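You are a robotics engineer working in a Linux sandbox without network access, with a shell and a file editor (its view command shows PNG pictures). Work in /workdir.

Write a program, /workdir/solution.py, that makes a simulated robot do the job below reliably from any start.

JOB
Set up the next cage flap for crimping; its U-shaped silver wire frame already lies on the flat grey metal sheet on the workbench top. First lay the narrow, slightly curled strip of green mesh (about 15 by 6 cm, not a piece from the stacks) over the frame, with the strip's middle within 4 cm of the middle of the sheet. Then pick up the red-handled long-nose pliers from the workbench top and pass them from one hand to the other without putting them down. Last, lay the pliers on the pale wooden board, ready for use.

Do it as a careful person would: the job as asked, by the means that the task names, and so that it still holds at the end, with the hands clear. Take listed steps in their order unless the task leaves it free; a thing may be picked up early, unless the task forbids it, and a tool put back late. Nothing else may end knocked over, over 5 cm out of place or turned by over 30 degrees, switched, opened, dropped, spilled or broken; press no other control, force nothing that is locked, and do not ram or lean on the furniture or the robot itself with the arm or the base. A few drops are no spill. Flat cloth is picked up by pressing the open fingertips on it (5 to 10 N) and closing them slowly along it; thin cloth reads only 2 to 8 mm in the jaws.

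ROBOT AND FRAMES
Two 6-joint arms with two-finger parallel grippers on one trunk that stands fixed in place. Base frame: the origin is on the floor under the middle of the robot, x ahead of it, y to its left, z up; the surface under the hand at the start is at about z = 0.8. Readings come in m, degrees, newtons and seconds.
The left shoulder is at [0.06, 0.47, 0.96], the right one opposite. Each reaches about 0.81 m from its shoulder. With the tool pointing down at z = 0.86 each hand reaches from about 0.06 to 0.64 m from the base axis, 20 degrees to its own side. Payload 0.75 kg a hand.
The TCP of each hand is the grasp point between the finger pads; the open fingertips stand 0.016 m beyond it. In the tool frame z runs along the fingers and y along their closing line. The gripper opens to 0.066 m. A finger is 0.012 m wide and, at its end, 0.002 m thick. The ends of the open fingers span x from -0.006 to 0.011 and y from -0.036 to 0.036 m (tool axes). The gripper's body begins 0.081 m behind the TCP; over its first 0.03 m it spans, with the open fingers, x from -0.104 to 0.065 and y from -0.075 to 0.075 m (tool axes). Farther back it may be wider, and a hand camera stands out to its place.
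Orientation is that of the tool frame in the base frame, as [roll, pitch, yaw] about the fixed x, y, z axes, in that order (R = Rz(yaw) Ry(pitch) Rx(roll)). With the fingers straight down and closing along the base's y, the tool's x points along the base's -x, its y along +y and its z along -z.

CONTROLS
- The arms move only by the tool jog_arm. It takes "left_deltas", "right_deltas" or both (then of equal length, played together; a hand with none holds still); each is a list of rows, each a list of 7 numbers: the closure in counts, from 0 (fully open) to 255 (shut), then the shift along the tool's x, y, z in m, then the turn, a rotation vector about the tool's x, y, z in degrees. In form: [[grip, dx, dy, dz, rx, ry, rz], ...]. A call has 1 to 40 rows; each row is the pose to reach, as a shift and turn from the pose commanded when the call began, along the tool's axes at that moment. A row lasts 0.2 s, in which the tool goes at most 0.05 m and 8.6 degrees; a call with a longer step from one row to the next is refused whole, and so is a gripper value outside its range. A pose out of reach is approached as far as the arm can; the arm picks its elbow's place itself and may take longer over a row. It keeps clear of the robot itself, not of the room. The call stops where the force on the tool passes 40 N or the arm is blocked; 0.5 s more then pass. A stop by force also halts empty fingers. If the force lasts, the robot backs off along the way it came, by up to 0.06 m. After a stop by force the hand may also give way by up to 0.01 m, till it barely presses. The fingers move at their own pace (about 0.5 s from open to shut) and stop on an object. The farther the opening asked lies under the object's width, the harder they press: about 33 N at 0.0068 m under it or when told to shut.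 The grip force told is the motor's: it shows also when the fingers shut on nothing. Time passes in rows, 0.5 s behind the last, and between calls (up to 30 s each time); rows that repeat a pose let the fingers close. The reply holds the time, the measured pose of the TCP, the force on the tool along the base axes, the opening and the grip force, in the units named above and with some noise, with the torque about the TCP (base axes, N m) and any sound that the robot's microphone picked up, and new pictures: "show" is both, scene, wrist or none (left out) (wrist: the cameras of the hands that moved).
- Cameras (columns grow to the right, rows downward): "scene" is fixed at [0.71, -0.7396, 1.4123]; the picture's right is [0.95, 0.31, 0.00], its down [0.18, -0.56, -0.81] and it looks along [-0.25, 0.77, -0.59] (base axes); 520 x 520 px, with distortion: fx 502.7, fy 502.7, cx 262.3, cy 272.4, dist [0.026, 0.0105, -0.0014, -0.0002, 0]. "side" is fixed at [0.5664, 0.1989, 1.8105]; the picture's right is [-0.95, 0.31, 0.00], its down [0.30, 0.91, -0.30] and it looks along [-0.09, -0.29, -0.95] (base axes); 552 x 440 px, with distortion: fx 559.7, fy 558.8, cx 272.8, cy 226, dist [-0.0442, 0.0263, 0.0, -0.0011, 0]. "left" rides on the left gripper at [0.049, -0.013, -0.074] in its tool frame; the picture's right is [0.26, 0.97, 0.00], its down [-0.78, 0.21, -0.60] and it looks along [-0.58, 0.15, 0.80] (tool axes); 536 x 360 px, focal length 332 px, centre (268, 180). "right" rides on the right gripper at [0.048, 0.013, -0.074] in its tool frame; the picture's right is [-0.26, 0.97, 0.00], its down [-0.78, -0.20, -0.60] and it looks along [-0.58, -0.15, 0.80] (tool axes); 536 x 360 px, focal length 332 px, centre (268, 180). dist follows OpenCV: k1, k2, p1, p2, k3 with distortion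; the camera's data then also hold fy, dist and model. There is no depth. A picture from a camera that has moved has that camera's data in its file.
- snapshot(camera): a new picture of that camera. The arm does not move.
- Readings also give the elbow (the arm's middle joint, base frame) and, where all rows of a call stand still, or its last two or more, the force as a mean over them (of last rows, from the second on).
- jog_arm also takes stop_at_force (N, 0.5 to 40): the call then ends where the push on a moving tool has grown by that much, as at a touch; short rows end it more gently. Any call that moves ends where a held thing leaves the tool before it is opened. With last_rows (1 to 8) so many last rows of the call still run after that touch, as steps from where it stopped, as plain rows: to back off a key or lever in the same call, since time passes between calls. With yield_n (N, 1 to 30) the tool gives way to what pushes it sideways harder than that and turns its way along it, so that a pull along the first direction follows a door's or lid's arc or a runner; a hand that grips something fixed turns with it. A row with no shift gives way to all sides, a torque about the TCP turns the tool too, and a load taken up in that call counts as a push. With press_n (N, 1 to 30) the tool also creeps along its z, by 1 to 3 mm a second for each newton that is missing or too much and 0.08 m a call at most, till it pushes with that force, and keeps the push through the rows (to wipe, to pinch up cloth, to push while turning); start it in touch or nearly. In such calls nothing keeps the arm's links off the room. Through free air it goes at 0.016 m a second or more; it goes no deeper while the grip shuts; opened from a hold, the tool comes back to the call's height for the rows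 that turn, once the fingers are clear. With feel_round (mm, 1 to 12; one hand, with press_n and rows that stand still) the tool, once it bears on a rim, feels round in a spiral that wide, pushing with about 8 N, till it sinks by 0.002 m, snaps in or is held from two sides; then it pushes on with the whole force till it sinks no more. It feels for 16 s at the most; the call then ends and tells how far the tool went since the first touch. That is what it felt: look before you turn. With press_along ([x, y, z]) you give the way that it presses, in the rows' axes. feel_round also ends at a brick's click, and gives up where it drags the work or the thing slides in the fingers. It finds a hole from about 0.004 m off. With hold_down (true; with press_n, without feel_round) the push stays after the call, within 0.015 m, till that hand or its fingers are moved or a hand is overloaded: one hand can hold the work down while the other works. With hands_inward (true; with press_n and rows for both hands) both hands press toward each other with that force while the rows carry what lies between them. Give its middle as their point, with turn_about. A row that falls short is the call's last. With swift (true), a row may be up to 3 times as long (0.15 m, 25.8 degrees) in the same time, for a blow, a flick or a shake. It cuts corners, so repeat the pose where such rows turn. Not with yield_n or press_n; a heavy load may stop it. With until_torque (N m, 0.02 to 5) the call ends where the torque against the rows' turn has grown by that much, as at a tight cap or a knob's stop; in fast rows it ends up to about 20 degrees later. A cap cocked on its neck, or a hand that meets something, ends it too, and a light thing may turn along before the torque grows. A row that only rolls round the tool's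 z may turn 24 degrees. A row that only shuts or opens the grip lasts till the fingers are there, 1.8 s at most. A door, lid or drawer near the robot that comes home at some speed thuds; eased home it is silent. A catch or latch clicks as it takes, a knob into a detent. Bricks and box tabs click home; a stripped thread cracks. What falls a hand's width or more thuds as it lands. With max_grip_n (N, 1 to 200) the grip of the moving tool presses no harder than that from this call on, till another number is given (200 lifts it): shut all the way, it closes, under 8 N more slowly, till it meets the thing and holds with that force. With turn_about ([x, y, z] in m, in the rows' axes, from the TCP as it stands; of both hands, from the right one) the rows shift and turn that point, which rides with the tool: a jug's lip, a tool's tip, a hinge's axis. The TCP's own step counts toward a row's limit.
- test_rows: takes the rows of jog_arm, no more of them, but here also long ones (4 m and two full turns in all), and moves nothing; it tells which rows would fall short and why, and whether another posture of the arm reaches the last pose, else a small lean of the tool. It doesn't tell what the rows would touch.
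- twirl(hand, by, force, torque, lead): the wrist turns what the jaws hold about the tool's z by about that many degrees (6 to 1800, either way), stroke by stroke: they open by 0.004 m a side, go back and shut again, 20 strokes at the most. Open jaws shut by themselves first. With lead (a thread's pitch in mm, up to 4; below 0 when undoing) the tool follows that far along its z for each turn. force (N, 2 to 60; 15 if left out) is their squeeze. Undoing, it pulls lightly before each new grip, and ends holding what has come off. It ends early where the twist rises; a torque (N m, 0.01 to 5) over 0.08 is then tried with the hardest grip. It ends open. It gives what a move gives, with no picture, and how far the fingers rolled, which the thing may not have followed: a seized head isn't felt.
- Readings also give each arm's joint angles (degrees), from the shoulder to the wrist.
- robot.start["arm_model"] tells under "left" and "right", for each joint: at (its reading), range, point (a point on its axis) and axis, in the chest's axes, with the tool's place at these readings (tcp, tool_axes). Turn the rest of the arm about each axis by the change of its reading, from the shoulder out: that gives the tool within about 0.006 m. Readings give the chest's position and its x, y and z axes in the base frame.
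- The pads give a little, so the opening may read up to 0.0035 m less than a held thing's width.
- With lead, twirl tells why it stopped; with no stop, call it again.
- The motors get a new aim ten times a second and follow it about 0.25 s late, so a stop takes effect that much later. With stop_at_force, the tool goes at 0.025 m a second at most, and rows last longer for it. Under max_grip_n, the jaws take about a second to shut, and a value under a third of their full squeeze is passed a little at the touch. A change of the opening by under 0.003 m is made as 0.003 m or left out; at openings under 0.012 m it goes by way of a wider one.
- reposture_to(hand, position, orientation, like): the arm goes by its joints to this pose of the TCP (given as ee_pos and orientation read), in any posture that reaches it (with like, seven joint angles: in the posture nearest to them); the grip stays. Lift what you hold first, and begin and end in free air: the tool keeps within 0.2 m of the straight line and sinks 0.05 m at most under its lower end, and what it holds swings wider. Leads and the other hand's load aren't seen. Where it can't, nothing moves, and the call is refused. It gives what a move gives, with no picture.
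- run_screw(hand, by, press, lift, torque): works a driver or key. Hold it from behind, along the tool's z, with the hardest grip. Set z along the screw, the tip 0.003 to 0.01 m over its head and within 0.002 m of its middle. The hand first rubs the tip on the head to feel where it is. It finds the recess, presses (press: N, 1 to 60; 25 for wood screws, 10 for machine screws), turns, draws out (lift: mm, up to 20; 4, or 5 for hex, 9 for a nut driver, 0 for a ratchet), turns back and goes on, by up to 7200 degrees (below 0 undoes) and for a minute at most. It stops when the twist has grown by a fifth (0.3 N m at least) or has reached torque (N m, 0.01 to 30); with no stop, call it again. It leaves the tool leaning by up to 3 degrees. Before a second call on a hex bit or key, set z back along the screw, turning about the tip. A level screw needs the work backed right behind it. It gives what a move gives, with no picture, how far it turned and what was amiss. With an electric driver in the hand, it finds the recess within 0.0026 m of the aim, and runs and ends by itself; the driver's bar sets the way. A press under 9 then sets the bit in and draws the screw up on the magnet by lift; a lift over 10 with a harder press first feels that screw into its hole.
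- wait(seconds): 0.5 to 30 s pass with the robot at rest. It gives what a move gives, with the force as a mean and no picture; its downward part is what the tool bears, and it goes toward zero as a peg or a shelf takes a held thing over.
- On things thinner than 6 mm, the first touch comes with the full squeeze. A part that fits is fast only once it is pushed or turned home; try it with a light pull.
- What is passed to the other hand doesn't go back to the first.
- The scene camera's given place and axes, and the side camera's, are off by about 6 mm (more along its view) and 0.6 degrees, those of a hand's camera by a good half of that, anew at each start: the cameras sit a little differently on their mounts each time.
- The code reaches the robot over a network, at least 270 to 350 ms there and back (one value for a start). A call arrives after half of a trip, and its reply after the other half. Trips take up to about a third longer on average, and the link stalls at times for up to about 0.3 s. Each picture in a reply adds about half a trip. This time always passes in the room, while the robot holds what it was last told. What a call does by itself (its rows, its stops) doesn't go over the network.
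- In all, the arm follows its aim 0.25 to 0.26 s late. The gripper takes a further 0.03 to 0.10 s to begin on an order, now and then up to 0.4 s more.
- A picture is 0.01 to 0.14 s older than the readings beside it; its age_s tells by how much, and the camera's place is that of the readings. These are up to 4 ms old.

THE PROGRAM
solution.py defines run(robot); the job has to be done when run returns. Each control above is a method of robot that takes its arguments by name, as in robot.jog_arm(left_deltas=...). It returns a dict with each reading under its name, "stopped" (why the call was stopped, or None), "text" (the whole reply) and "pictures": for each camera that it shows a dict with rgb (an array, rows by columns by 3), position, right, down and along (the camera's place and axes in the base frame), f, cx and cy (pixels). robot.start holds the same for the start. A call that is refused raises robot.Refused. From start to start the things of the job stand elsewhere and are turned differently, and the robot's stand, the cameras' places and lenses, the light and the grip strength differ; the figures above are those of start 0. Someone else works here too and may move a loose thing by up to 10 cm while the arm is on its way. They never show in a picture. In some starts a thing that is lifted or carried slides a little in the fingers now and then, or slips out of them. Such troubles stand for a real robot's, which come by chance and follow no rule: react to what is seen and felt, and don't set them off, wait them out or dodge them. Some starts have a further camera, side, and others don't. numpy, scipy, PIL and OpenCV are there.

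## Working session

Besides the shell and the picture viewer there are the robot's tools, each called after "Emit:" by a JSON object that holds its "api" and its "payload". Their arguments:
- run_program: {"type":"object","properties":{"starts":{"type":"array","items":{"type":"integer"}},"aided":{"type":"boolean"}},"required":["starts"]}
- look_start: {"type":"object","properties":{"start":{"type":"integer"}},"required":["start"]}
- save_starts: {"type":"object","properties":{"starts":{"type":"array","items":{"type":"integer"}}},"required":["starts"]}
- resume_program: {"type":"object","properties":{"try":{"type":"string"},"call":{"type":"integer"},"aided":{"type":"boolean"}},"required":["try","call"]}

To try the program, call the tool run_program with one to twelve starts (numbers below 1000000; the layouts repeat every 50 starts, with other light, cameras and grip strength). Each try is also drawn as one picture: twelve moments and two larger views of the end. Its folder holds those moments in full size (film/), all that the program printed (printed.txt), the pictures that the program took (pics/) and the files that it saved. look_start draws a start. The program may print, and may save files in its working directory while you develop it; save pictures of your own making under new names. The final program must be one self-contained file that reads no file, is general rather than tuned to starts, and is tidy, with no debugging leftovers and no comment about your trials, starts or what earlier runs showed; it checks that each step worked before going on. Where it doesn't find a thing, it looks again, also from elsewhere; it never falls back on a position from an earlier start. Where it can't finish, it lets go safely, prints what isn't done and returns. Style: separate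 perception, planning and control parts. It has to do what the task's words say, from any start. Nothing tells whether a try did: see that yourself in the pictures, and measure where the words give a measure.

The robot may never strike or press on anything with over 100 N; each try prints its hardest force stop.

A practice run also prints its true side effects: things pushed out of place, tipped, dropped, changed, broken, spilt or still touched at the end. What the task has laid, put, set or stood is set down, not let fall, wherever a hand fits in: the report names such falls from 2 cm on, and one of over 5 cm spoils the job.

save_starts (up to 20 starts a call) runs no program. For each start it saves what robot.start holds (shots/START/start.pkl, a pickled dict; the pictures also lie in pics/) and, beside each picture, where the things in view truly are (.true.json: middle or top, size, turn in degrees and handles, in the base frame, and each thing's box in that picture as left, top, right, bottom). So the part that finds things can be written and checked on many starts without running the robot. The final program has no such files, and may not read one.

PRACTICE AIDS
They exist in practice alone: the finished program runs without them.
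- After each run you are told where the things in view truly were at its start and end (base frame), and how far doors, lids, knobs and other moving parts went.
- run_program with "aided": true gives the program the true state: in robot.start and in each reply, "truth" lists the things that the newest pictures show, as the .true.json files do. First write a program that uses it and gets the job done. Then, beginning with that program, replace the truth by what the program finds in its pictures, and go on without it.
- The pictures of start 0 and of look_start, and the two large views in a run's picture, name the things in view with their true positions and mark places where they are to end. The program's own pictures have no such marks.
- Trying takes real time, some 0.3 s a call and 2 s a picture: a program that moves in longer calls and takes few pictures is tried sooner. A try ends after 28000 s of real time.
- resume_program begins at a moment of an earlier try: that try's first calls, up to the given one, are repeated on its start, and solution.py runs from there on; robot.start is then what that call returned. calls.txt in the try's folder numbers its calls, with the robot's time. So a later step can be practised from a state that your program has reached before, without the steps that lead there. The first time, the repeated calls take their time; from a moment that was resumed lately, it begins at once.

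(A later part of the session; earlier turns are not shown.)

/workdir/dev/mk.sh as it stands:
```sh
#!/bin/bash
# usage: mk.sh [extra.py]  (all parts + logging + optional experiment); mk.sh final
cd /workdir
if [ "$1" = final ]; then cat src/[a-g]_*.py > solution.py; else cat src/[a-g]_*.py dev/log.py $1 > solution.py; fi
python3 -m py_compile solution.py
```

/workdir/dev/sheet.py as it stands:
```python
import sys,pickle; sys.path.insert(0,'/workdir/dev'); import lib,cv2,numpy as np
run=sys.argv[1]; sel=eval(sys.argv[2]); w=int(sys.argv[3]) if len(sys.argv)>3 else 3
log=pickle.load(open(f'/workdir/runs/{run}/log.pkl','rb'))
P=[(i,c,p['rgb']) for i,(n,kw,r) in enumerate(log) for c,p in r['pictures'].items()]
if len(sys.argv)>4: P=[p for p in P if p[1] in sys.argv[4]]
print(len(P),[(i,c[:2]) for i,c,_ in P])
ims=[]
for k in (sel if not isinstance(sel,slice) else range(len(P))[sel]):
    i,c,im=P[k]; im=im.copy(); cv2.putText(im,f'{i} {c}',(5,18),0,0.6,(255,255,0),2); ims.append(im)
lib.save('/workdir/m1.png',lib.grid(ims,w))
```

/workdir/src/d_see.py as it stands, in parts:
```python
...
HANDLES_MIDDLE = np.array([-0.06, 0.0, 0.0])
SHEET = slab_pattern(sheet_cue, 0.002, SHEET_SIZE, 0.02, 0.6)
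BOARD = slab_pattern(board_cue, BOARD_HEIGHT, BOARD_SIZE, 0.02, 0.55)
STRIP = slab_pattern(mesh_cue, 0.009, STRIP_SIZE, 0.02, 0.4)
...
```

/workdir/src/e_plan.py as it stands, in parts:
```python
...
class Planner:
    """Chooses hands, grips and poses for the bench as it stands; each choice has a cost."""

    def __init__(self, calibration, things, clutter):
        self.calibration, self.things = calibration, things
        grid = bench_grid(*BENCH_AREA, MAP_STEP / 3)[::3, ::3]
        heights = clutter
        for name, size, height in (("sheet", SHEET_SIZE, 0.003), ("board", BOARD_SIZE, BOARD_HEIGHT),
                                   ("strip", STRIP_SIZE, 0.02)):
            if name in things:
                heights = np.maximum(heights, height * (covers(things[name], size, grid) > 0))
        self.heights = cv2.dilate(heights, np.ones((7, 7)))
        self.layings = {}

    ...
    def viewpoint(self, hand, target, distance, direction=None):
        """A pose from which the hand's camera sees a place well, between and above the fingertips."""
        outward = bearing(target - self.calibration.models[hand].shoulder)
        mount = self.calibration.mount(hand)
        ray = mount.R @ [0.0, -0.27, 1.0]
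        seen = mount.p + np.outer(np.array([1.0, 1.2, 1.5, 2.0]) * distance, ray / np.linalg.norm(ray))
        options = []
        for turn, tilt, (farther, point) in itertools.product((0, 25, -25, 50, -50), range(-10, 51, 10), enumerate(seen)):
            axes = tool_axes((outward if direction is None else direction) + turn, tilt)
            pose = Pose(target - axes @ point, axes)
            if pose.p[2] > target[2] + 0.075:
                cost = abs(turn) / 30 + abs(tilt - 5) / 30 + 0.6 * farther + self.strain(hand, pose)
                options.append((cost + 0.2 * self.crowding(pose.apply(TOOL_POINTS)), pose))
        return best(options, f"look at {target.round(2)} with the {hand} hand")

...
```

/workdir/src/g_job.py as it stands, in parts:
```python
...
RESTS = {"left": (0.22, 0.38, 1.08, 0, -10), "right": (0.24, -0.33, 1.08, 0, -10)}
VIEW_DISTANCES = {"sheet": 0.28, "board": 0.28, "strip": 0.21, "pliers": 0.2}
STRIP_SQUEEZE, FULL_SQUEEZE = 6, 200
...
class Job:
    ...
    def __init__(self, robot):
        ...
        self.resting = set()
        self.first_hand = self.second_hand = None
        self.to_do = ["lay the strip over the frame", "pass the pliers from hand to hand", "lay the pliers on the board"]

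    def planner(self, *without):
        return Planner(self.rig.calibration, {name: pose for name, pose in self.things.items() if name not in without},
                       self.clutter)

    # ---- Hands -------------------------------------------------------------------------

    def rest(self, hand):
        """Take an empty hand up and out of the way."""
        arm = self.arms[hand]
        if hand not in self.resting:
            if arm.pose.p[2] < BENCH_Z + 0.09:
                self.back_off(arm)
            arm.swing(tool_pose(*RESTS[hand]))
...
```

View /workdir/m1.png

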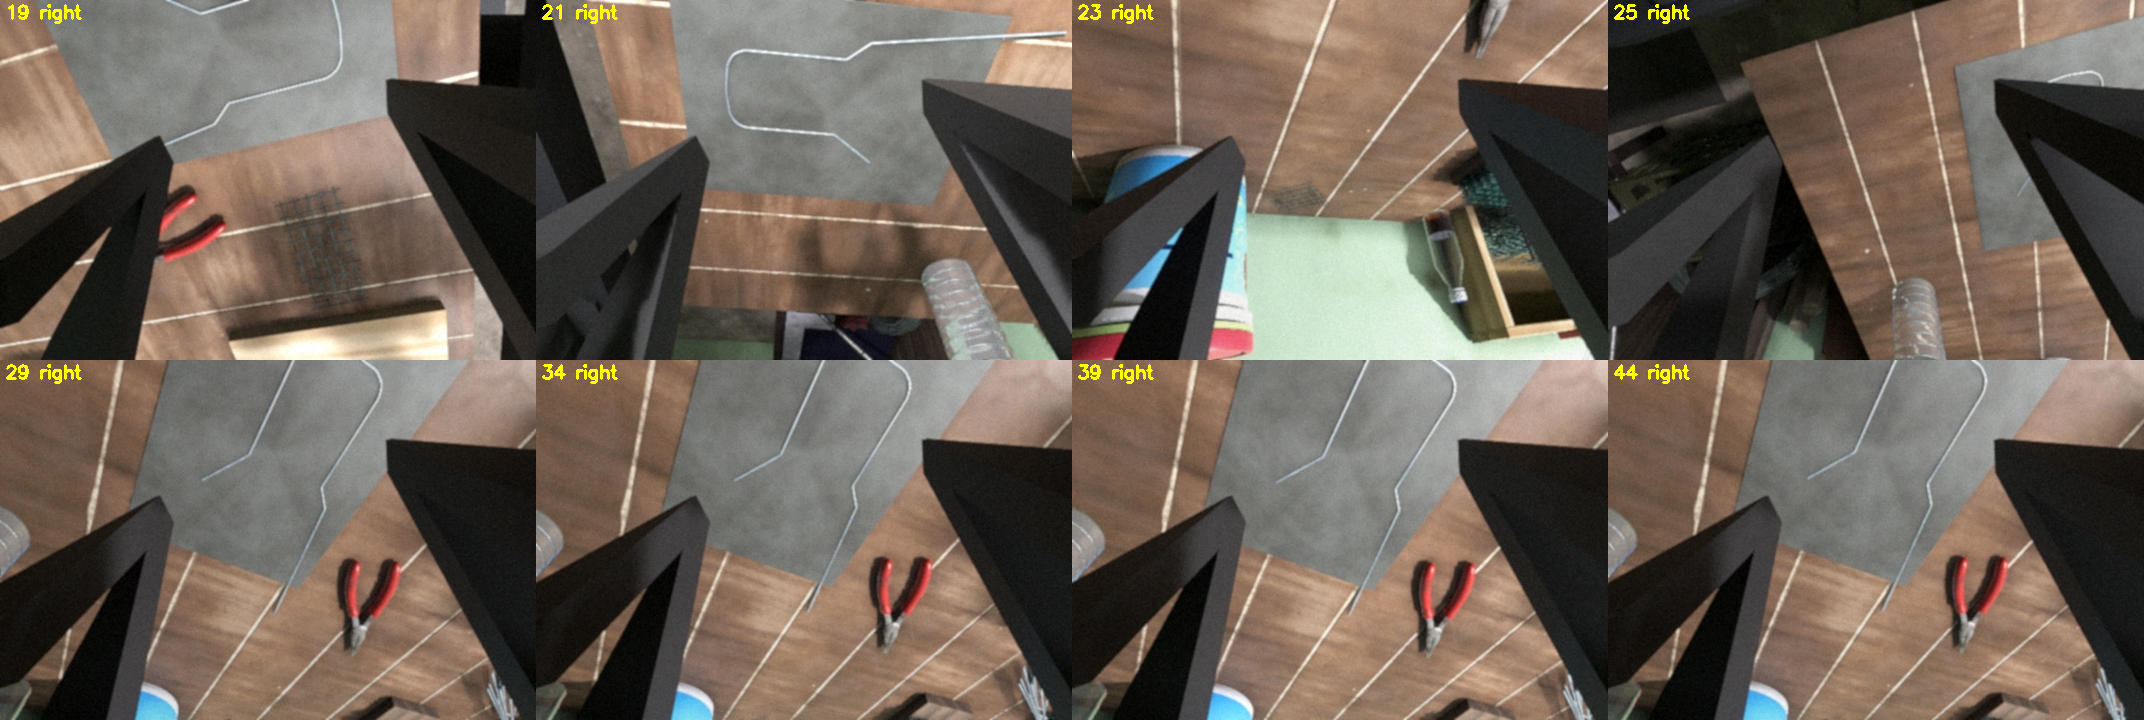

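```bash
cd /workdir; sed -i 's/ray = mount.R @ \[0.0, -0.27, 1.0\]/ray = mount.R @ [0.0, -0.15, 1.0]/' src/e_plan.py; sed -i 's/{"sheet": 0.28, "board": 0.28, "strip": 0.21, "pliers": 0.2}/{"sheet": 0.33, "board": 0.3, "strip": 0.22, "pliers": 0.2}/' src/g_job.py; sed -i 's/SHEET_SIZE, 0.02, 0.6)/SHEET_SIZE, 0.02, 0.5)/; s/BOARD_SIZE, 0.02, 0.55)/BOARD_SIZE, 0.02, 0.45)/' src/d_see.py; dev/mk.sh
```

```text
(no output)
```

Emit:
{"api": "run_program", "payload": {"starts": [21,9], "aided": true}}

```text
start 21: the program ran to its end; ended at 66 s after 29 calls; force stops 0; side effects: none; picture: runs/019_start21/film.png
truly, at the start (base frame, m): curled fifteen by six centimetre mesh panel middle [0.37, 0.043, 0.807], turned 94.0 degrees; zinc sheet middle [0.41, -0.18, 0.801], turned -90.0 degrees; long-nose pliers middle [0.537, -0.015, 0.807], turned 25.0 degrees; cage base board middle [0.38, 0.2, 0.807], turned 0.0 degrees; wire frame middle [0.451, -0.159, 0.803], turned -90.0 degrees; long-nose pliers handle middle [0.508, -0.002, 0.807], turned to 0.0 degrees (shut 0.0, open 30.0); finished mesh flap middle [0.596, 0.352, 0.829], turned 138.0 degrees; finished mesh flap middle [0.597, 0.344, 0.822], turned 138.0 degrees; finished mesh flap middle [0.602, 0.354, 0.836], turned 139.0 degrees; finished mesh flap middle [0.601, 0.346, 0.825], turned 137.0 degrees; finished mesh flap middle [0.597, 0.356, 0.832], turned 134.0 degrees; finished mesh flap middle [0.59, 0.35, 0.815], turned 135.0 degrees; finished mesh flap middle [0.594, 0.344, 0.812], turned 136.0 degrees; finished mesh flap middle [0.592, 0.346, 0.808], turned 137.0 degrees; finished mesh flap middle [0.591, 0.361, 0.819], turned 131.0 degrees; finished mesh flap middle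 [0.591, 0.348, 0.802], turned 131.0 degrees
truly, at the end (base frame, m): curled fifteen by six centimetre mesh panel middle [0.37, 0.043, 0.807], turned 94.0 degrees; zinc sheet middle [0.41, -0.18, 0.801], turned -90.0 degrees; long-nose pliers middle [0.537, -0.015, 0.807], turned 25.0 degrees; cage base board middle [0.38, 0.2, 0.807], turned 0.0 degrees; wire frame middle [0.451, -0.159, 0.803], turned -90.0 degrees; water bottle middle [0.589, -0.381, 0.899], turned -70.0 degrees; long-nose pliers handle middle [0.508, -0.002, 0.807], turned to 0.0 degrees (shut 0.0, open 30.0)
truly, parts that move: long-nose pliers handle turns from 0 (shut) to 30 (open) degrees: 0 at the start, 0 to 0 on the way, 0 at the end; row of wire ends turns from 0 (shut) to 100 (open) degrees: -0 at the start, -0 to -0 on the way, -0 at the end
Traceback (most recent call last):
  File "solution.py", line 1581, in run
    try: _run(robot)
         ~~~~^^^^^^^
  File "solution.py", line 1530, in run
    job.do()
    ~~~~~~^^
  File "solution.py", line 1523, in do
    self.persist(step, tries)
    ~~~~~~~~~~~~^^^^^^^^^^^^^
  File "solution.py", line 1273, in persist
    if step():
       ~~~~^^
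  File "solution.py", line 1395, in move_strip
    hand = self.planner("strip").strip_move(self.things["sheet"] @ self.strip_place)[0]
           ~~~~~~~~~~~~~~~~~~~~~~~~~~~~~~~~^^^^^^^^^^^^^^^^^^^^^^^^^^^^^^^^^^^^^^^^^
  File "solution.py", line 1567, in g
    try: r=f(self,*a,**k)
           ~^^^^^^^^^^^^^
  File "solution.py", line 843, in strip_move
    strip, options = self.things["strip"], []
                     ~~~~~~~~~~~^^^^^^^^^
KeyError: 'strip'

start 9: the program ran to its end; ended at 67 s after 29 calls; force stops 0; side effects: none; picture: runs/019_start9/film.png
truly, at the start (base frame, m): curled fifteen by six centimetre mesh panel middle [0.384, -0.058, 0.807], turned 57.0 degrees; zinc sheet middle [0.41, -0.23, 0.801], turned -90.0 degrees; long-nose pliers middle [0.673, -0.04, 0.807], turned 136.0 degrees; cage base board middle [0.354, 0.159, 0.807], turned 96.0 degrees; wire frame middle [0.451, -0.209, 0.803], turned -90.0 degrees; bottle cap middle [0.589, -0.431, 0.995], turned -70.0 degrees; water bottle middle [0.589, -0.431, 0.899], turned -70.0 degrees
truly, at the end (base frame, m): curled fifteen by six centimetre mesh panel middle [0.384, -0.058, 0.807], turned 57.0 degrees; zinc sheet middle [0.41, -0.23, 0.801], turned -90.0 degrees; long-nose pliers middle [0.673, -0.04, 0.807], turned 136.0 degrees; cage base board middle [0.354, 0.159, 0.807], turned 96.0 degrees; wire frame middle [0.451, -0.209, 0.803], turned -90.0 degrees; bottle cap middle [0.589, -0.431, 0.995], turned -70.0 degrees; water bottle middle [0.589, -0.431, 0.899], turned -70.0 degrees
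truly, parts that move: long-nose pliers handle turns from 0 (shut) to 30 (open) degrees: 0 at the start, 0 to 0 on the way, 0 at the end; row of wire tips turns from 0 (shut) to 120 (open) degrees: -0 at the start, -0 to -0 on the way, -0 at the end; row of wire ends turns from 0 (shut) to 100 (open) degrees: 0 at the start, 0 to 0 on the way, 0 at the end; row of wire tips turns from 0 (shut) to 120 (open) degrees: -0 at the start, -0 to -0 on the way, -0 at the end
Traceback (most recent call last):
  File "solution.py", line 1581, in run
    try: _run(robot)
         ~~~~^^^^^^^
  File "solution.py", line 1530, in run
    job.do()
    ~~~~~~^^
  File "solution.py", line 1523, in do
    self.persist(step, tries)
    ~~~~~~~~~~~~^^^^^^^^^^^^^
  File "solution.py", line 1273, in persist
    if step():
       ~~~~^^
  File "solution.py", line 1395, in move_strip
    hand = self.planner("strip").strip_move(self.things["sheet"] @ self.strip_place)[0]
           ~~~~~~~~~~~~~~~~~~~~~~~~~~~~~~~~^^^^^^^^^^^^^^^^^^^^^^^^^^^^^^^^^^^^^^^^^
  File "solution.py", line 1567, in g
    try: r=f(self,*a,**k)
           ~^^^^^^^^^^^^^
  File "solution.py", line 843, in strip_move
    strip, options = self.things["strip"], []
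                     ~~~~~~~~~~~^^^^^^^^^
KeyError: 'strip'
```

```bash
cd /workdir; python3 - <<'E'
s=open('src/e_plan.py').read()
s=s.replace("def __init__(self, calibration, things, clutter):","def __init__(self, calibration, things, clutter, moving=None):").replace("            if name in things:","            if name != moving:")
open('src/e_plan.py','w').write(s)
s=open('src/g_job.py').read()
a=s.index("    def planner(");b=s.index("    # ---- Hands")
s=s[:a]+'''    def planner(self, moving=None):
        return Planner(self.rig.calibration, self.things, self.clutter, moving)

'''+s[b:]
open('src/g_job.py','w').write(s)
E
wc -l src/*; dev/mk.sh
```

```text
   21 src/a_head.py
  169 src/b_geom.py
  247 src/c_calib.py
  282 src/d_see.py
  238 src/e_plan.py
  191 src/f_rig.py
  385 src/g_job.py
 1533 total
```

Emit:
{"api": "run_program", "payload": {"starts": [9], "aided": true}}

```text
start 9: the program ran to its end; ended at 160 s after 82 calls; force stops 0; side effects: nose pliers was dragged, not carried; picture: runs/020_start9/film.png
truly, at the start (base frame, m): curled fifteen by six centimetre mesh panel middle [0.384, -0.058, 0.807], turned 57.0 degrees; zinc sheet middle [0.41, -0.23, 0.801], turned -90.0 degrees; long-nose pliers middle [0.673, -0.04, 0.807], turned 136.0 degrees; cage base board middle [0.354, 0.159, 0.807], turned 96.0 degrees; wire frame middle [0.451, -0.209, 0.803], turned -90.0 degrees; bottle cap middle [0.589, -0.431, 0.995], turned -70.0 degrees; water bottle middle [0.589, -0.431, 0.899], turned -70.0 degrees
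truly, at the end (base frame, m): curled fifteen by six centimetre mesh panel middle [0.391, -0.237, 0.811], turned -13.0 degrees; zinc sheet middle [0.41, -0.23, 0.801], turned -90.0 degrees; long-nose pliers middle [0.753, -0.122, 0.807], turned 137.0 degrees; cage base board middle [0.354, 0.159, 0.807], turned 96.0 degrees; wire frame middle [0.451, -0.209, 0.803], turned -90.0 degrees; bottle cap middle [0.589, -0.431, 0.995], turned -70.0 degrees; water bottle middle [0.589, -0.431, 0.899], turned -70.0 degrees
truly, parts that move: long-nose pliers handle turns from 0 (shut) to 30 (open) degrees: 0 at the start, 0 to 0 on the way, 0 at the end; row of wire tips turns from 0 (shut) to 120 (open) degrees: -0 at the start, -0 to -0 on the way, -0 at the end; row of wire ends turns from 0 (shut) to 100 (open) degrees: 0 at the start, 0 to 0 on the way, -0 at the end; row of wire tips turns from 0 (shut) to 120 (open) degrees: -0 at the start, -0 to -0 on the way, -0 at the end; row of wire tips turns from 0 (shut) to 120 (open) degrees: -0 at the start, -0 to -0 on the way, -0 at the end; row of wire tips turns from 0 (shut) to 120 (open) degrees: -0 at the start, -0 to -0 on the way, -0 at the end; row of wire tips turns from 0 (shut) to 120 (open) degrees: 0 at the start, 0 to 0 on the way, 0 at the end; row of wire tips turns from 0 (shut) to 120 (open) degrees: -0 at the start, -0 to -0 on the way, -0 at the end
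Trying again: the left hand read 0 mm on the pliers.
Trying again: there is no way to reach the pliers.
Trying again: there is no way to reach the pliers.
Trying again: there is no way to reach the pliers.
Trying again: there is no way to reach the pliers.
Trying again: there is no way to reach the pliers.
Trying again: there is no way to reach the pliers.
Trying again: there is no way to reach the pliers.
Trying again: there is no way to reach the pliers.
Trying again: there is no way to reach the pliers.
Not done: pass the pliers from hand to hand; lay the pliers on the board. In the end there is no way to reach the pliers.
```

```bash
cd /workdir; tail -n +16 runs/020_start9/notes.txt | cut -c1-190 | head -60; python3 dev/sheet.py 020_start9 'slice(14,26)' 3 'left right'
```

```text
28 swing (0.315,-0.268,1.018 y-146 t0) -> None err [-0.8 -0.1  1.1] dz -1.1 0.6 F [-11.6, -9.2, -4.4] e93 p82
29 search [1] . -> <(0.411,-0.233,0.802 y-1 t0) 0.719> sheet_cue
29 strip_move (0.406,-0.243,0.817 y-13 t0) -> <right (0.003,0.000,0.007 y180 t0) (0.406,-0.243,0.817 y-13 t0)> 
30 swing (0.343,-0.095,0.928 y-128 t0) -> None err [ 0.4 -0.6  0.9] dz -0.9 0.3 F [-10.7, -15.2, -3.1] e69 p75
31 search [1] . -> <(0.384,-0.063,0.809 y57 t0) 0.8633> mesh_cue
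31 measure_strip . 0.016 -> (0.386,-0.061,0.813 y57 t0) 
31 strip_move (0.406,-0.243,0.817 y-13 t0) -> <right (0.003,0.000,0.007 y180 t0) (0.406,-0.243,0.817 y-13 t0)> 
32 swing (0.388,-0.059,0.870 y-123 t0) None -> None err [1.5 1.3 0.9] dz -0.9 0.2 F [-14.8, -16.1, 0.1] e56 p74
33 trace [1] 0.005 -> None err [-0.8  0.1  0.5] dz -0.5 0.3 F [-15.5, -18.8, -2.4] e55 p74
34 measure_strip . 0.014 -> (0.393,-0.050,0.813 y57 t0) 
35 swing (0.394,-0.048,0.840 y-123 t0) None -> None err [0.5 1.5 0.3] dz -0.3 0.5 F [-14.5, -18.5, 1.5] e52 p73
36 trace [1] 0.005 -> None err [-0.5  1.7  0.3] dz -0.3 0.3 F [-9.7, -11.0, 2.2] e52 p72
37 trace [1] 0.005 -> None err [-1.   0.4  1.2] dz -1.2 0.1 F [-16.9, -19.5, -0.6] e52 p72
38 trace [1] 0.005 -> None err [-0.6 -1.5  1.1] dz -1.1 0.5 F [11.8, 15.5, -1.8] e52 p73
39 trace [1] 0.005 -> None err [-0.1 -0.4  1.7] dz -1.7 0.4 F [15.4, 20.4, -2.8] e52 p72
40 measure_strip . 0.005 -> (0.393,-0.049,0.813 y57 t0) 
41 trace [1] 0.004 -> None err [-0.5  1.5 -1.3] dz 1.3 0.4 F [4.4, 3.8, 5.9] e53 p70
42 squeeze 6 -> 0.0605 
43 trace [1] 0.008 -> None err [1.4 0.5 5.3] dz -5.3 0.7 F [-2.1, -1.6, -8.9] e50 p75
44 swing (0.409,-0.243,0.854 y167 t0) . -> None err [ 0.3  0.3 -0.7] dz 0.7 0.2 F [15.0, 9.8, -3.3] e91 p57
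47 search [3] . -> <(0.410,-0.233,0.802 y0 t0) 0.7529> sheet_cue
47 has_moved sheet right -> False 
48 trace [1] 0.008 -> None err [-1.4  0.7 -2.2] dz 2.2 0.6 F [1.7, 1.7, 5.9] e92 p54
49 trace [1] 0.005 -> None err [-1.1  0.4 -0.3] dz 0.3 0.5 F [1.7, -0.8, 5.1] e92 p54
50 trace [1] 0.004 -> None err [-1.   0.3 -1.7] dz 1.7 0.3 F [4.9, 1.7, 8.7] e92 p52
52 trace [2] 0.008 -> None err [ 1.5 -0.5  2. ] dz -2.0 0.5 F [-1.1, -1.1, -10.2] e87 p65
53 set_down r (0.406,-0.243,0.817 y-13 t0) -> None 
54 swing (0.313,-0.268,1.019 y-146 t0) -> None err [ 0.7  1.1 -3.2] dz 3.2 0.7 F [12.3, 9.8, 3.3] e94 p81
55 search [1] . -> <(0.414,-0.233,0.802 y0 t0) 0.7242> sheet_cue
55 search [1] . -> <(0.393,-0.239,0.809 y167 t0) 0.8736> mesh_cue
55 strip_is_laid -> True 
55 pliers_move . -> <[l (0.04, 0.0) t50 k0] [13]> 
56 swing (0.240,-0.330,1.080 y180 t10) -> None err [ 1.2  0.2 -2.3] dz 2.4 0.6 F [10.5, 8.0, 5.4] e95 p101
57 swing (0.545,0.022,0.922 y139 t30) -> None err [6.8 6.2 7.2] dz -9.6 1.7 F [-18.7, 18.1, -1.6] e35 p58
58 search [1] . -> <(0.649,-0.033,0.807 y136 t0) 0.8342> red_cue
58 measure_pliers [1] -> (0.647,-0.031,0.807 y136 t0) 
58 pliers_move . -> <[l (0.04, 0.0) t50 k0] [13]> 
59 swing (0.614,0.000,0.848 y136 t50) None -> None err [-2.   0.9 -2.9] dz 3.4 0.5 F [2.8, -4.1, 5.0] e38 p24
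60 trace [1] 0.005 -> None err [1.4 0.7 1. ] dz -1.7 0.3 F [-23.2, 17.6, 3.9] e37 p24
61 trace [1] 0.005 -> None err [1.3 1.2 1.3] dz -1.8 0.3 F [8.5, -5.1, -6.6] e37 p24
62 trace [1] 0.005 -> None err [ 2.  -0.   1.3] dz -2.4 0.2 F [7.5, -4.9, -6.5] e37 p24
63 trace [1] 0.005 -> None err [ 2.  -1.1  1.4] dz -2.4 0.3 F [15.6, -10.5, -7.7] e37 p24
64 measure_pliers [2] -> (0.646,-0.032,0.807 y137 t0) 
66 trace [1] 0.005 -> None err [ 1.1 -2.8  0.6] dz -1.2 0.5 F [-7.2, 4.6, 5.9] e37 p23
67 trace [1] 0.005 -> None err [-1.3 -1.2  0.6] dz 0.6 0.5 F [16.4, -14.6, -6.1] e37 p22
68 trace [1] 0.005 -> None err [1.7 0.4 0.7] dz -1.8 0.3 F [9.6, -10.1, -6.8] e37 p23
69 trace [1] 0.005 -> None err [ 3.1 -0.1  0.7] dz -2.8 0.7 F [-2.8, 1.6, -7.1] e37 p23
70 trace [1] 0.005 -> None err [-0.1  0.3  0.1] dz 0.0 0.1 F [10.9, -9.1, -6.4] e37 p23
71 trace [1] 0.004 -> None err [-0.9  0.5  0.4] dz 0.4 0.4 F [-22.8, 15.3, 5.7] e37 p21
72 squeeze 200 -> 0 
74 trace [2] 0.008 -> None err [-5.2  0.6 -0.2] dz 4.1 0.9 F [20.3, -16.1, -6.9] e51 p20
76 trace [2] 0.008 -> None err [-4.8  0.6  0.1] dz 3.6 0.7 F [18.5, -15.4, -4.2] e59 p23
77 swing (0.220,0.380,1.080 y180 t10) -> None err [ 3.3 -1.6 -5.7] dz 6.2 3.1 F [9.4, -5.7, 4.8] e101 p104
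77 pliers_move . -> <[l (0.04, 0.0) t50 k0] [13]> 
78 swing (0.544,0.023,0.922 y139 t30) -> None err [4.  1.7 6.6] dz -7.7 0.9 F [-16.1, 15.6, -1.2] e36 p57
79 search [1] . -> <(0.724,-0.113,0.807 y139 t0) 0.6871> red_cue
80 swing (0.534,0.008,0.928 y139 t40) -> None err [ 7.6 -0.6 10.2] dz -12.7 1.1 F [21.0, -20.0, -1.1] e50 p39
81 search [1] . -> <(0.723,-0.114,0.807 y140 t0) 0.6769> red_cue
81 measure_pliers [1] -> (0.725,-0.115,0.807 y139 t0) 
81 pliers_move . RAISED there is no way to reach the pliers
24 [(0, 'ri'), (0, 'le'), (1, 'le'), (2, 'ri'), (7, 'le'), (9, 'le'), (11, 'le'), (13, 'le'), (15, 'le'), (17, 'ri'), (19, 'ri'), (21, 'ri'), (23, 'ri'), (25, 'ri'), (29, 'ri'), (31, 'ri'), (34, 'ri'), (40, 'ri'), (47, 'ri'), (55, 'ri'), (58, 'le'), (64, 'le'), (79, 'le'), (81, 'le')]
```

View /workdir/m1.png

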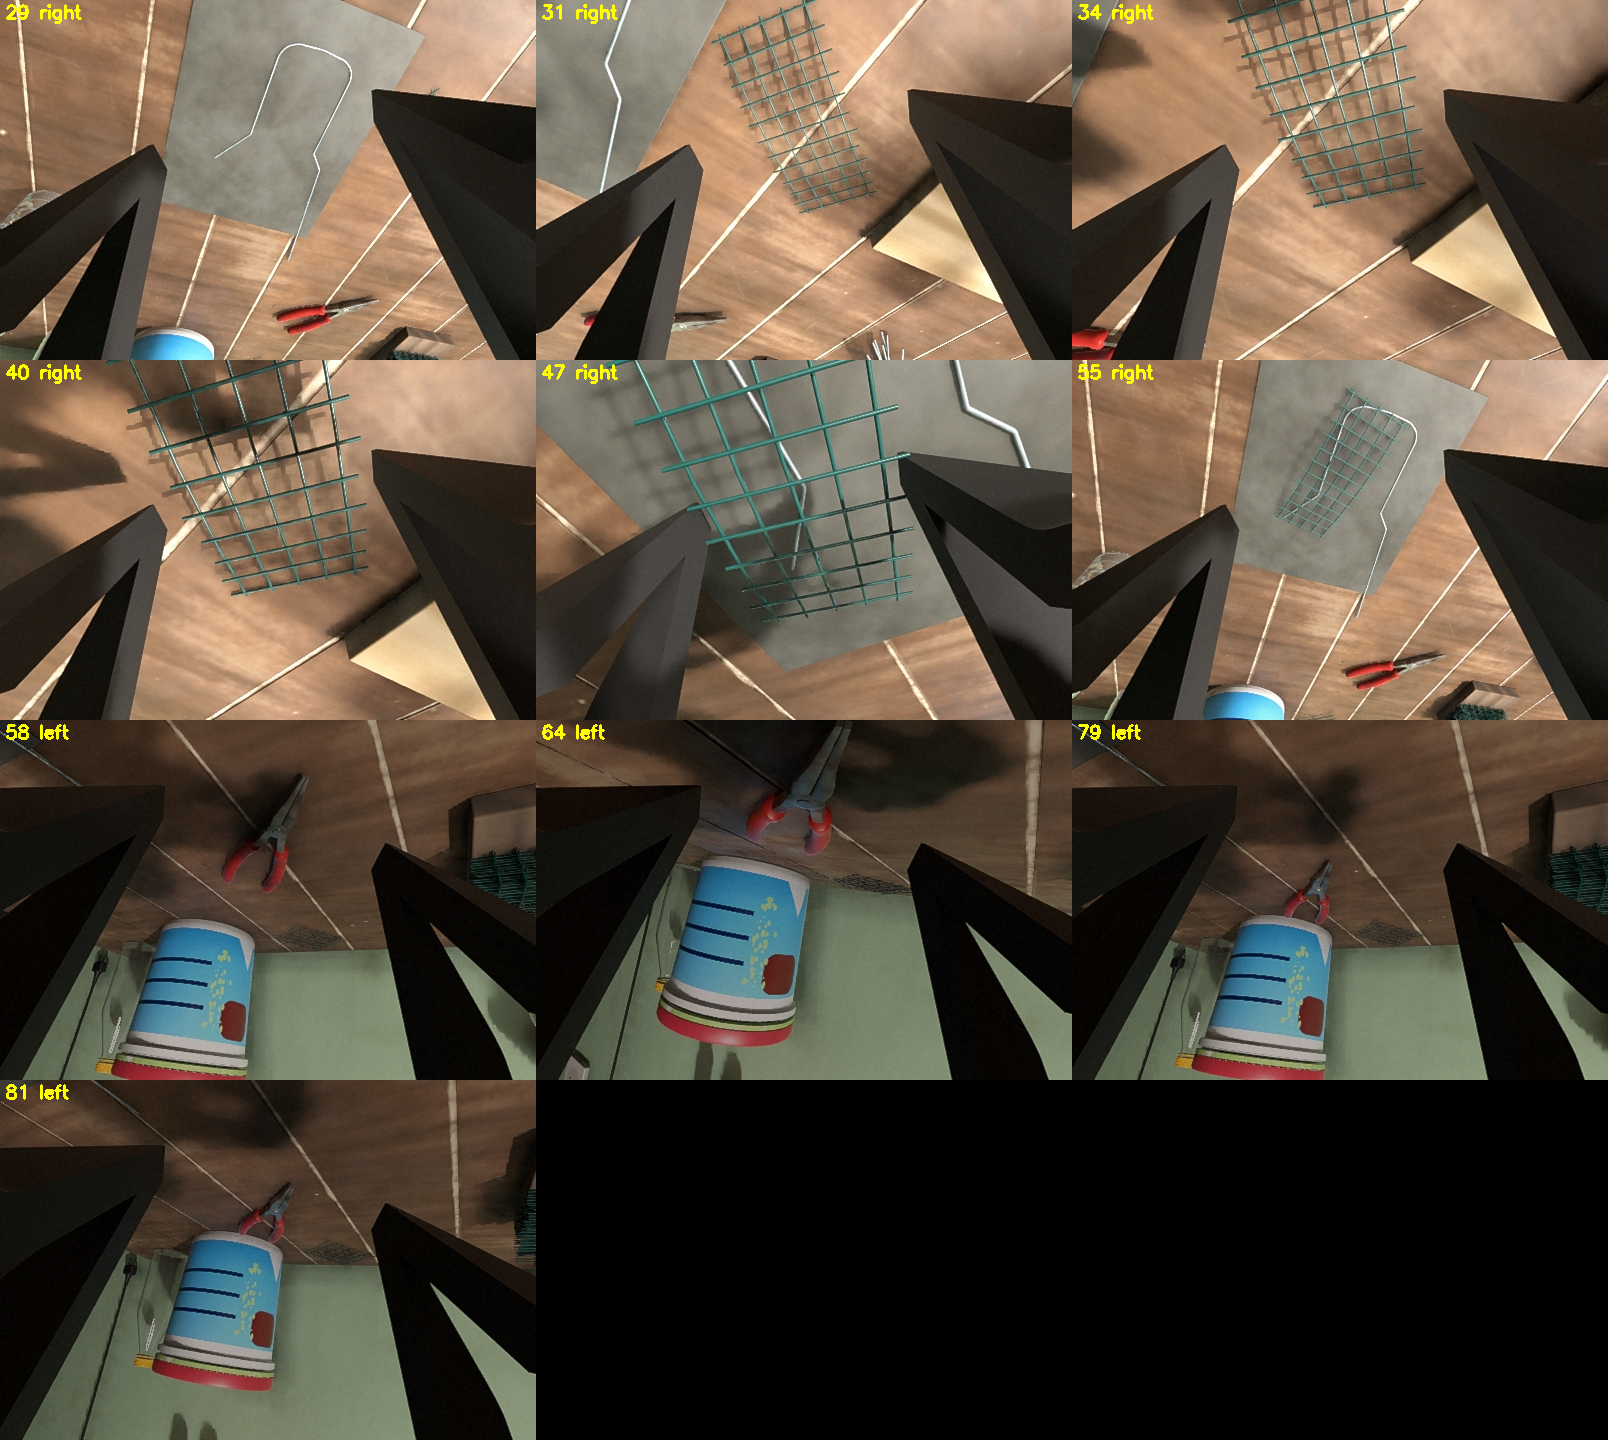

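```bash
cd /workdir; sed -n 68,76p runs/020_start9/calls.txt | cut -c1-150; cat > solution.py <<'E'
import numpy as np
def run(robot):
    def tp(tag,r0=None):
        r=robot.snapshot(camera='side'); k=[t for t in r['truth'] if t['name']=='long-nose pliers']
        print(tag,k and (k[0]['centre'],k[0]['yaw'],k[0].get('tilt')),r0 and (r0['left_width'],r0['left_finger_force'],r0['left_ee_pos']))
    print(list(robot.start.keys())[:30])
    tp('before'); robot.snapshot(camera='left')
    for w in (0.016,0.012,0.009,0.006,0.003,0.0):
        r=robot.jog_arm(left_deltas=[[int(round(255*(1-w/0.066))),0,0,0,0,0,0]]*3,show='wrist'); tp(w,r)
E
```

```text
68 127.4 s jog_arm
69 128.4 s jog_arm
70 129.4 s jog_arm
71 131.2 s jog_arm
72 133.1 s jog_arm
73 134.5 s jog_arm
74 137.3 s jog_arm
75 138.8 s jog_arm
76 141.7 s jog_arm
```

Emit:
{"api": "resume_program", "payload": {"try": "020_start9", "call": 71, "aided": true}}

```text
start 9: the program ran to its end; ended at 146 s after 14 calls; force stops 0; side effects: none; picture: runs/021_start9/film.png
truly, at the start (base frame, m): curled fifteen by six centimetre mesh panel middle [0.384, -0.058, 0.807], turned 57.0 degrees; zinc sheet middle [0.41, -0.23, 0.801], turned -90.0 degrees; long-nose pliers middle [0.673, -0.04, 0.807], turned 136.0 degrees; cage base board middle [0.354, 0.159, 0.807], turned 96.0 degrees; wire frame middle [0.451, -0.209, 0.803], turned -90.0 degrees; bottle cap middle [0.589, -0.431, 0.995], turned -70.0 degrees; water bottle middle [0.589, -0.431, 0.899], turned -70.0 degrees
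truly, at the end (base frame, m): curled fifteen by six centimetre mesh panel middle [0.391, -0.237, 0.811], turned -13.0 degrees; zinc sheet middle [0.41, -0.23, 0.801], turned -90.0 degrees; long-nose pliers middle [0.691, -0.052, 0.807], turned 137.0 degrees; cage base board middle [0.354, 0.159, 0.807], turned 96.0 degrees; long-nose pliers handle middle [0.69, -0.083, 0.807], turned to -0.0 degrees (shut 0.0, open 30.0); spike stand middle [0.726, 0.133, 0.867], turned -90.0 degrees; mesh square middle [0.742, 0.133, 0.825], turned -90.0 degrees; mesh square middle [0.742, 0.133, 0.821], turned -91.0 degrees; mesh square middle [0.742, 0.133, 0.826], turned -90.0 degrees; mesh square middle [0.743, 0.133, 0.828], turned -90.0 degrees; mesh square middle [0.742, 0.134, 0.823], turned -90.0 degrees; mesh square middle [0.743, 0.132, 0.836], turned -91.0 degrees; mesh square middle [0.742, 0.133, 0.838], turned -91.0 degrees; mesh square middle [0.743, 0.133, 0.832], turned -91.0 degrees; mesh square middle [0.742, 0.134, 0.834], turned -93.0 degrees; mesh square middle [0.742, 0.133, 0.842], turned -90.0 degrees
truly, parts that move: long-nose pliers handle turns from 0 (shut) to 30 (open) degrees: 0 at the start, 0 to 0 on the way, -0 at the end
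['stopped', 'text', 'time_s', 'left_ee_pos', 'left_orientation', 'left_ft_force', 'left_ft_torque', 'left_width', 'left_finger_force', 'left_joint angles', 'left_elbow', 'right_ee_pos', 'right_orientation', 'right_ft_force', 'right_ft_torque', 'right_width', 'right_finger_force', 'right_joint angles', 'right_elbow', "left joints allow a turn about the tool's z of", 'chest position', 'chest axes', 'truth', 'pictures', 'arm_model']
before ([0.673, -0.04, 0.807], 136.0, 0) None
0.016 ([0.673, -0.04, 0.807], 136.0, 0) (0.0158, 0.0, [0.6147, 0.0014, 0.8155])
0.012 ([0.673, -0.04, 0.807], 136.0, 0) (0.0119, 0.1, [0.6149, 0.0013, 0.8155])
0.009 ([0.673, -0.04, 0.807], 136.0, 0) (0.0097, 3.2, [0.6151, 0.0014, 0.8155])
0.006 ([0.68, -0.044, 0.807], 138.0, 2) (0.0058, 9.1, [0.6155, 0.0014, 0.8154])
0.003 ([0.691, -0.052, 0.807], 137.0, 0) (0.004, 0.0, [0.6152, 0.0011, 0.8154])
0.0 ([0.691, -0.052, 0.807], 137.0, 0) (0.0, 26.1, [0.6151, 0.001, 0.8154])
```

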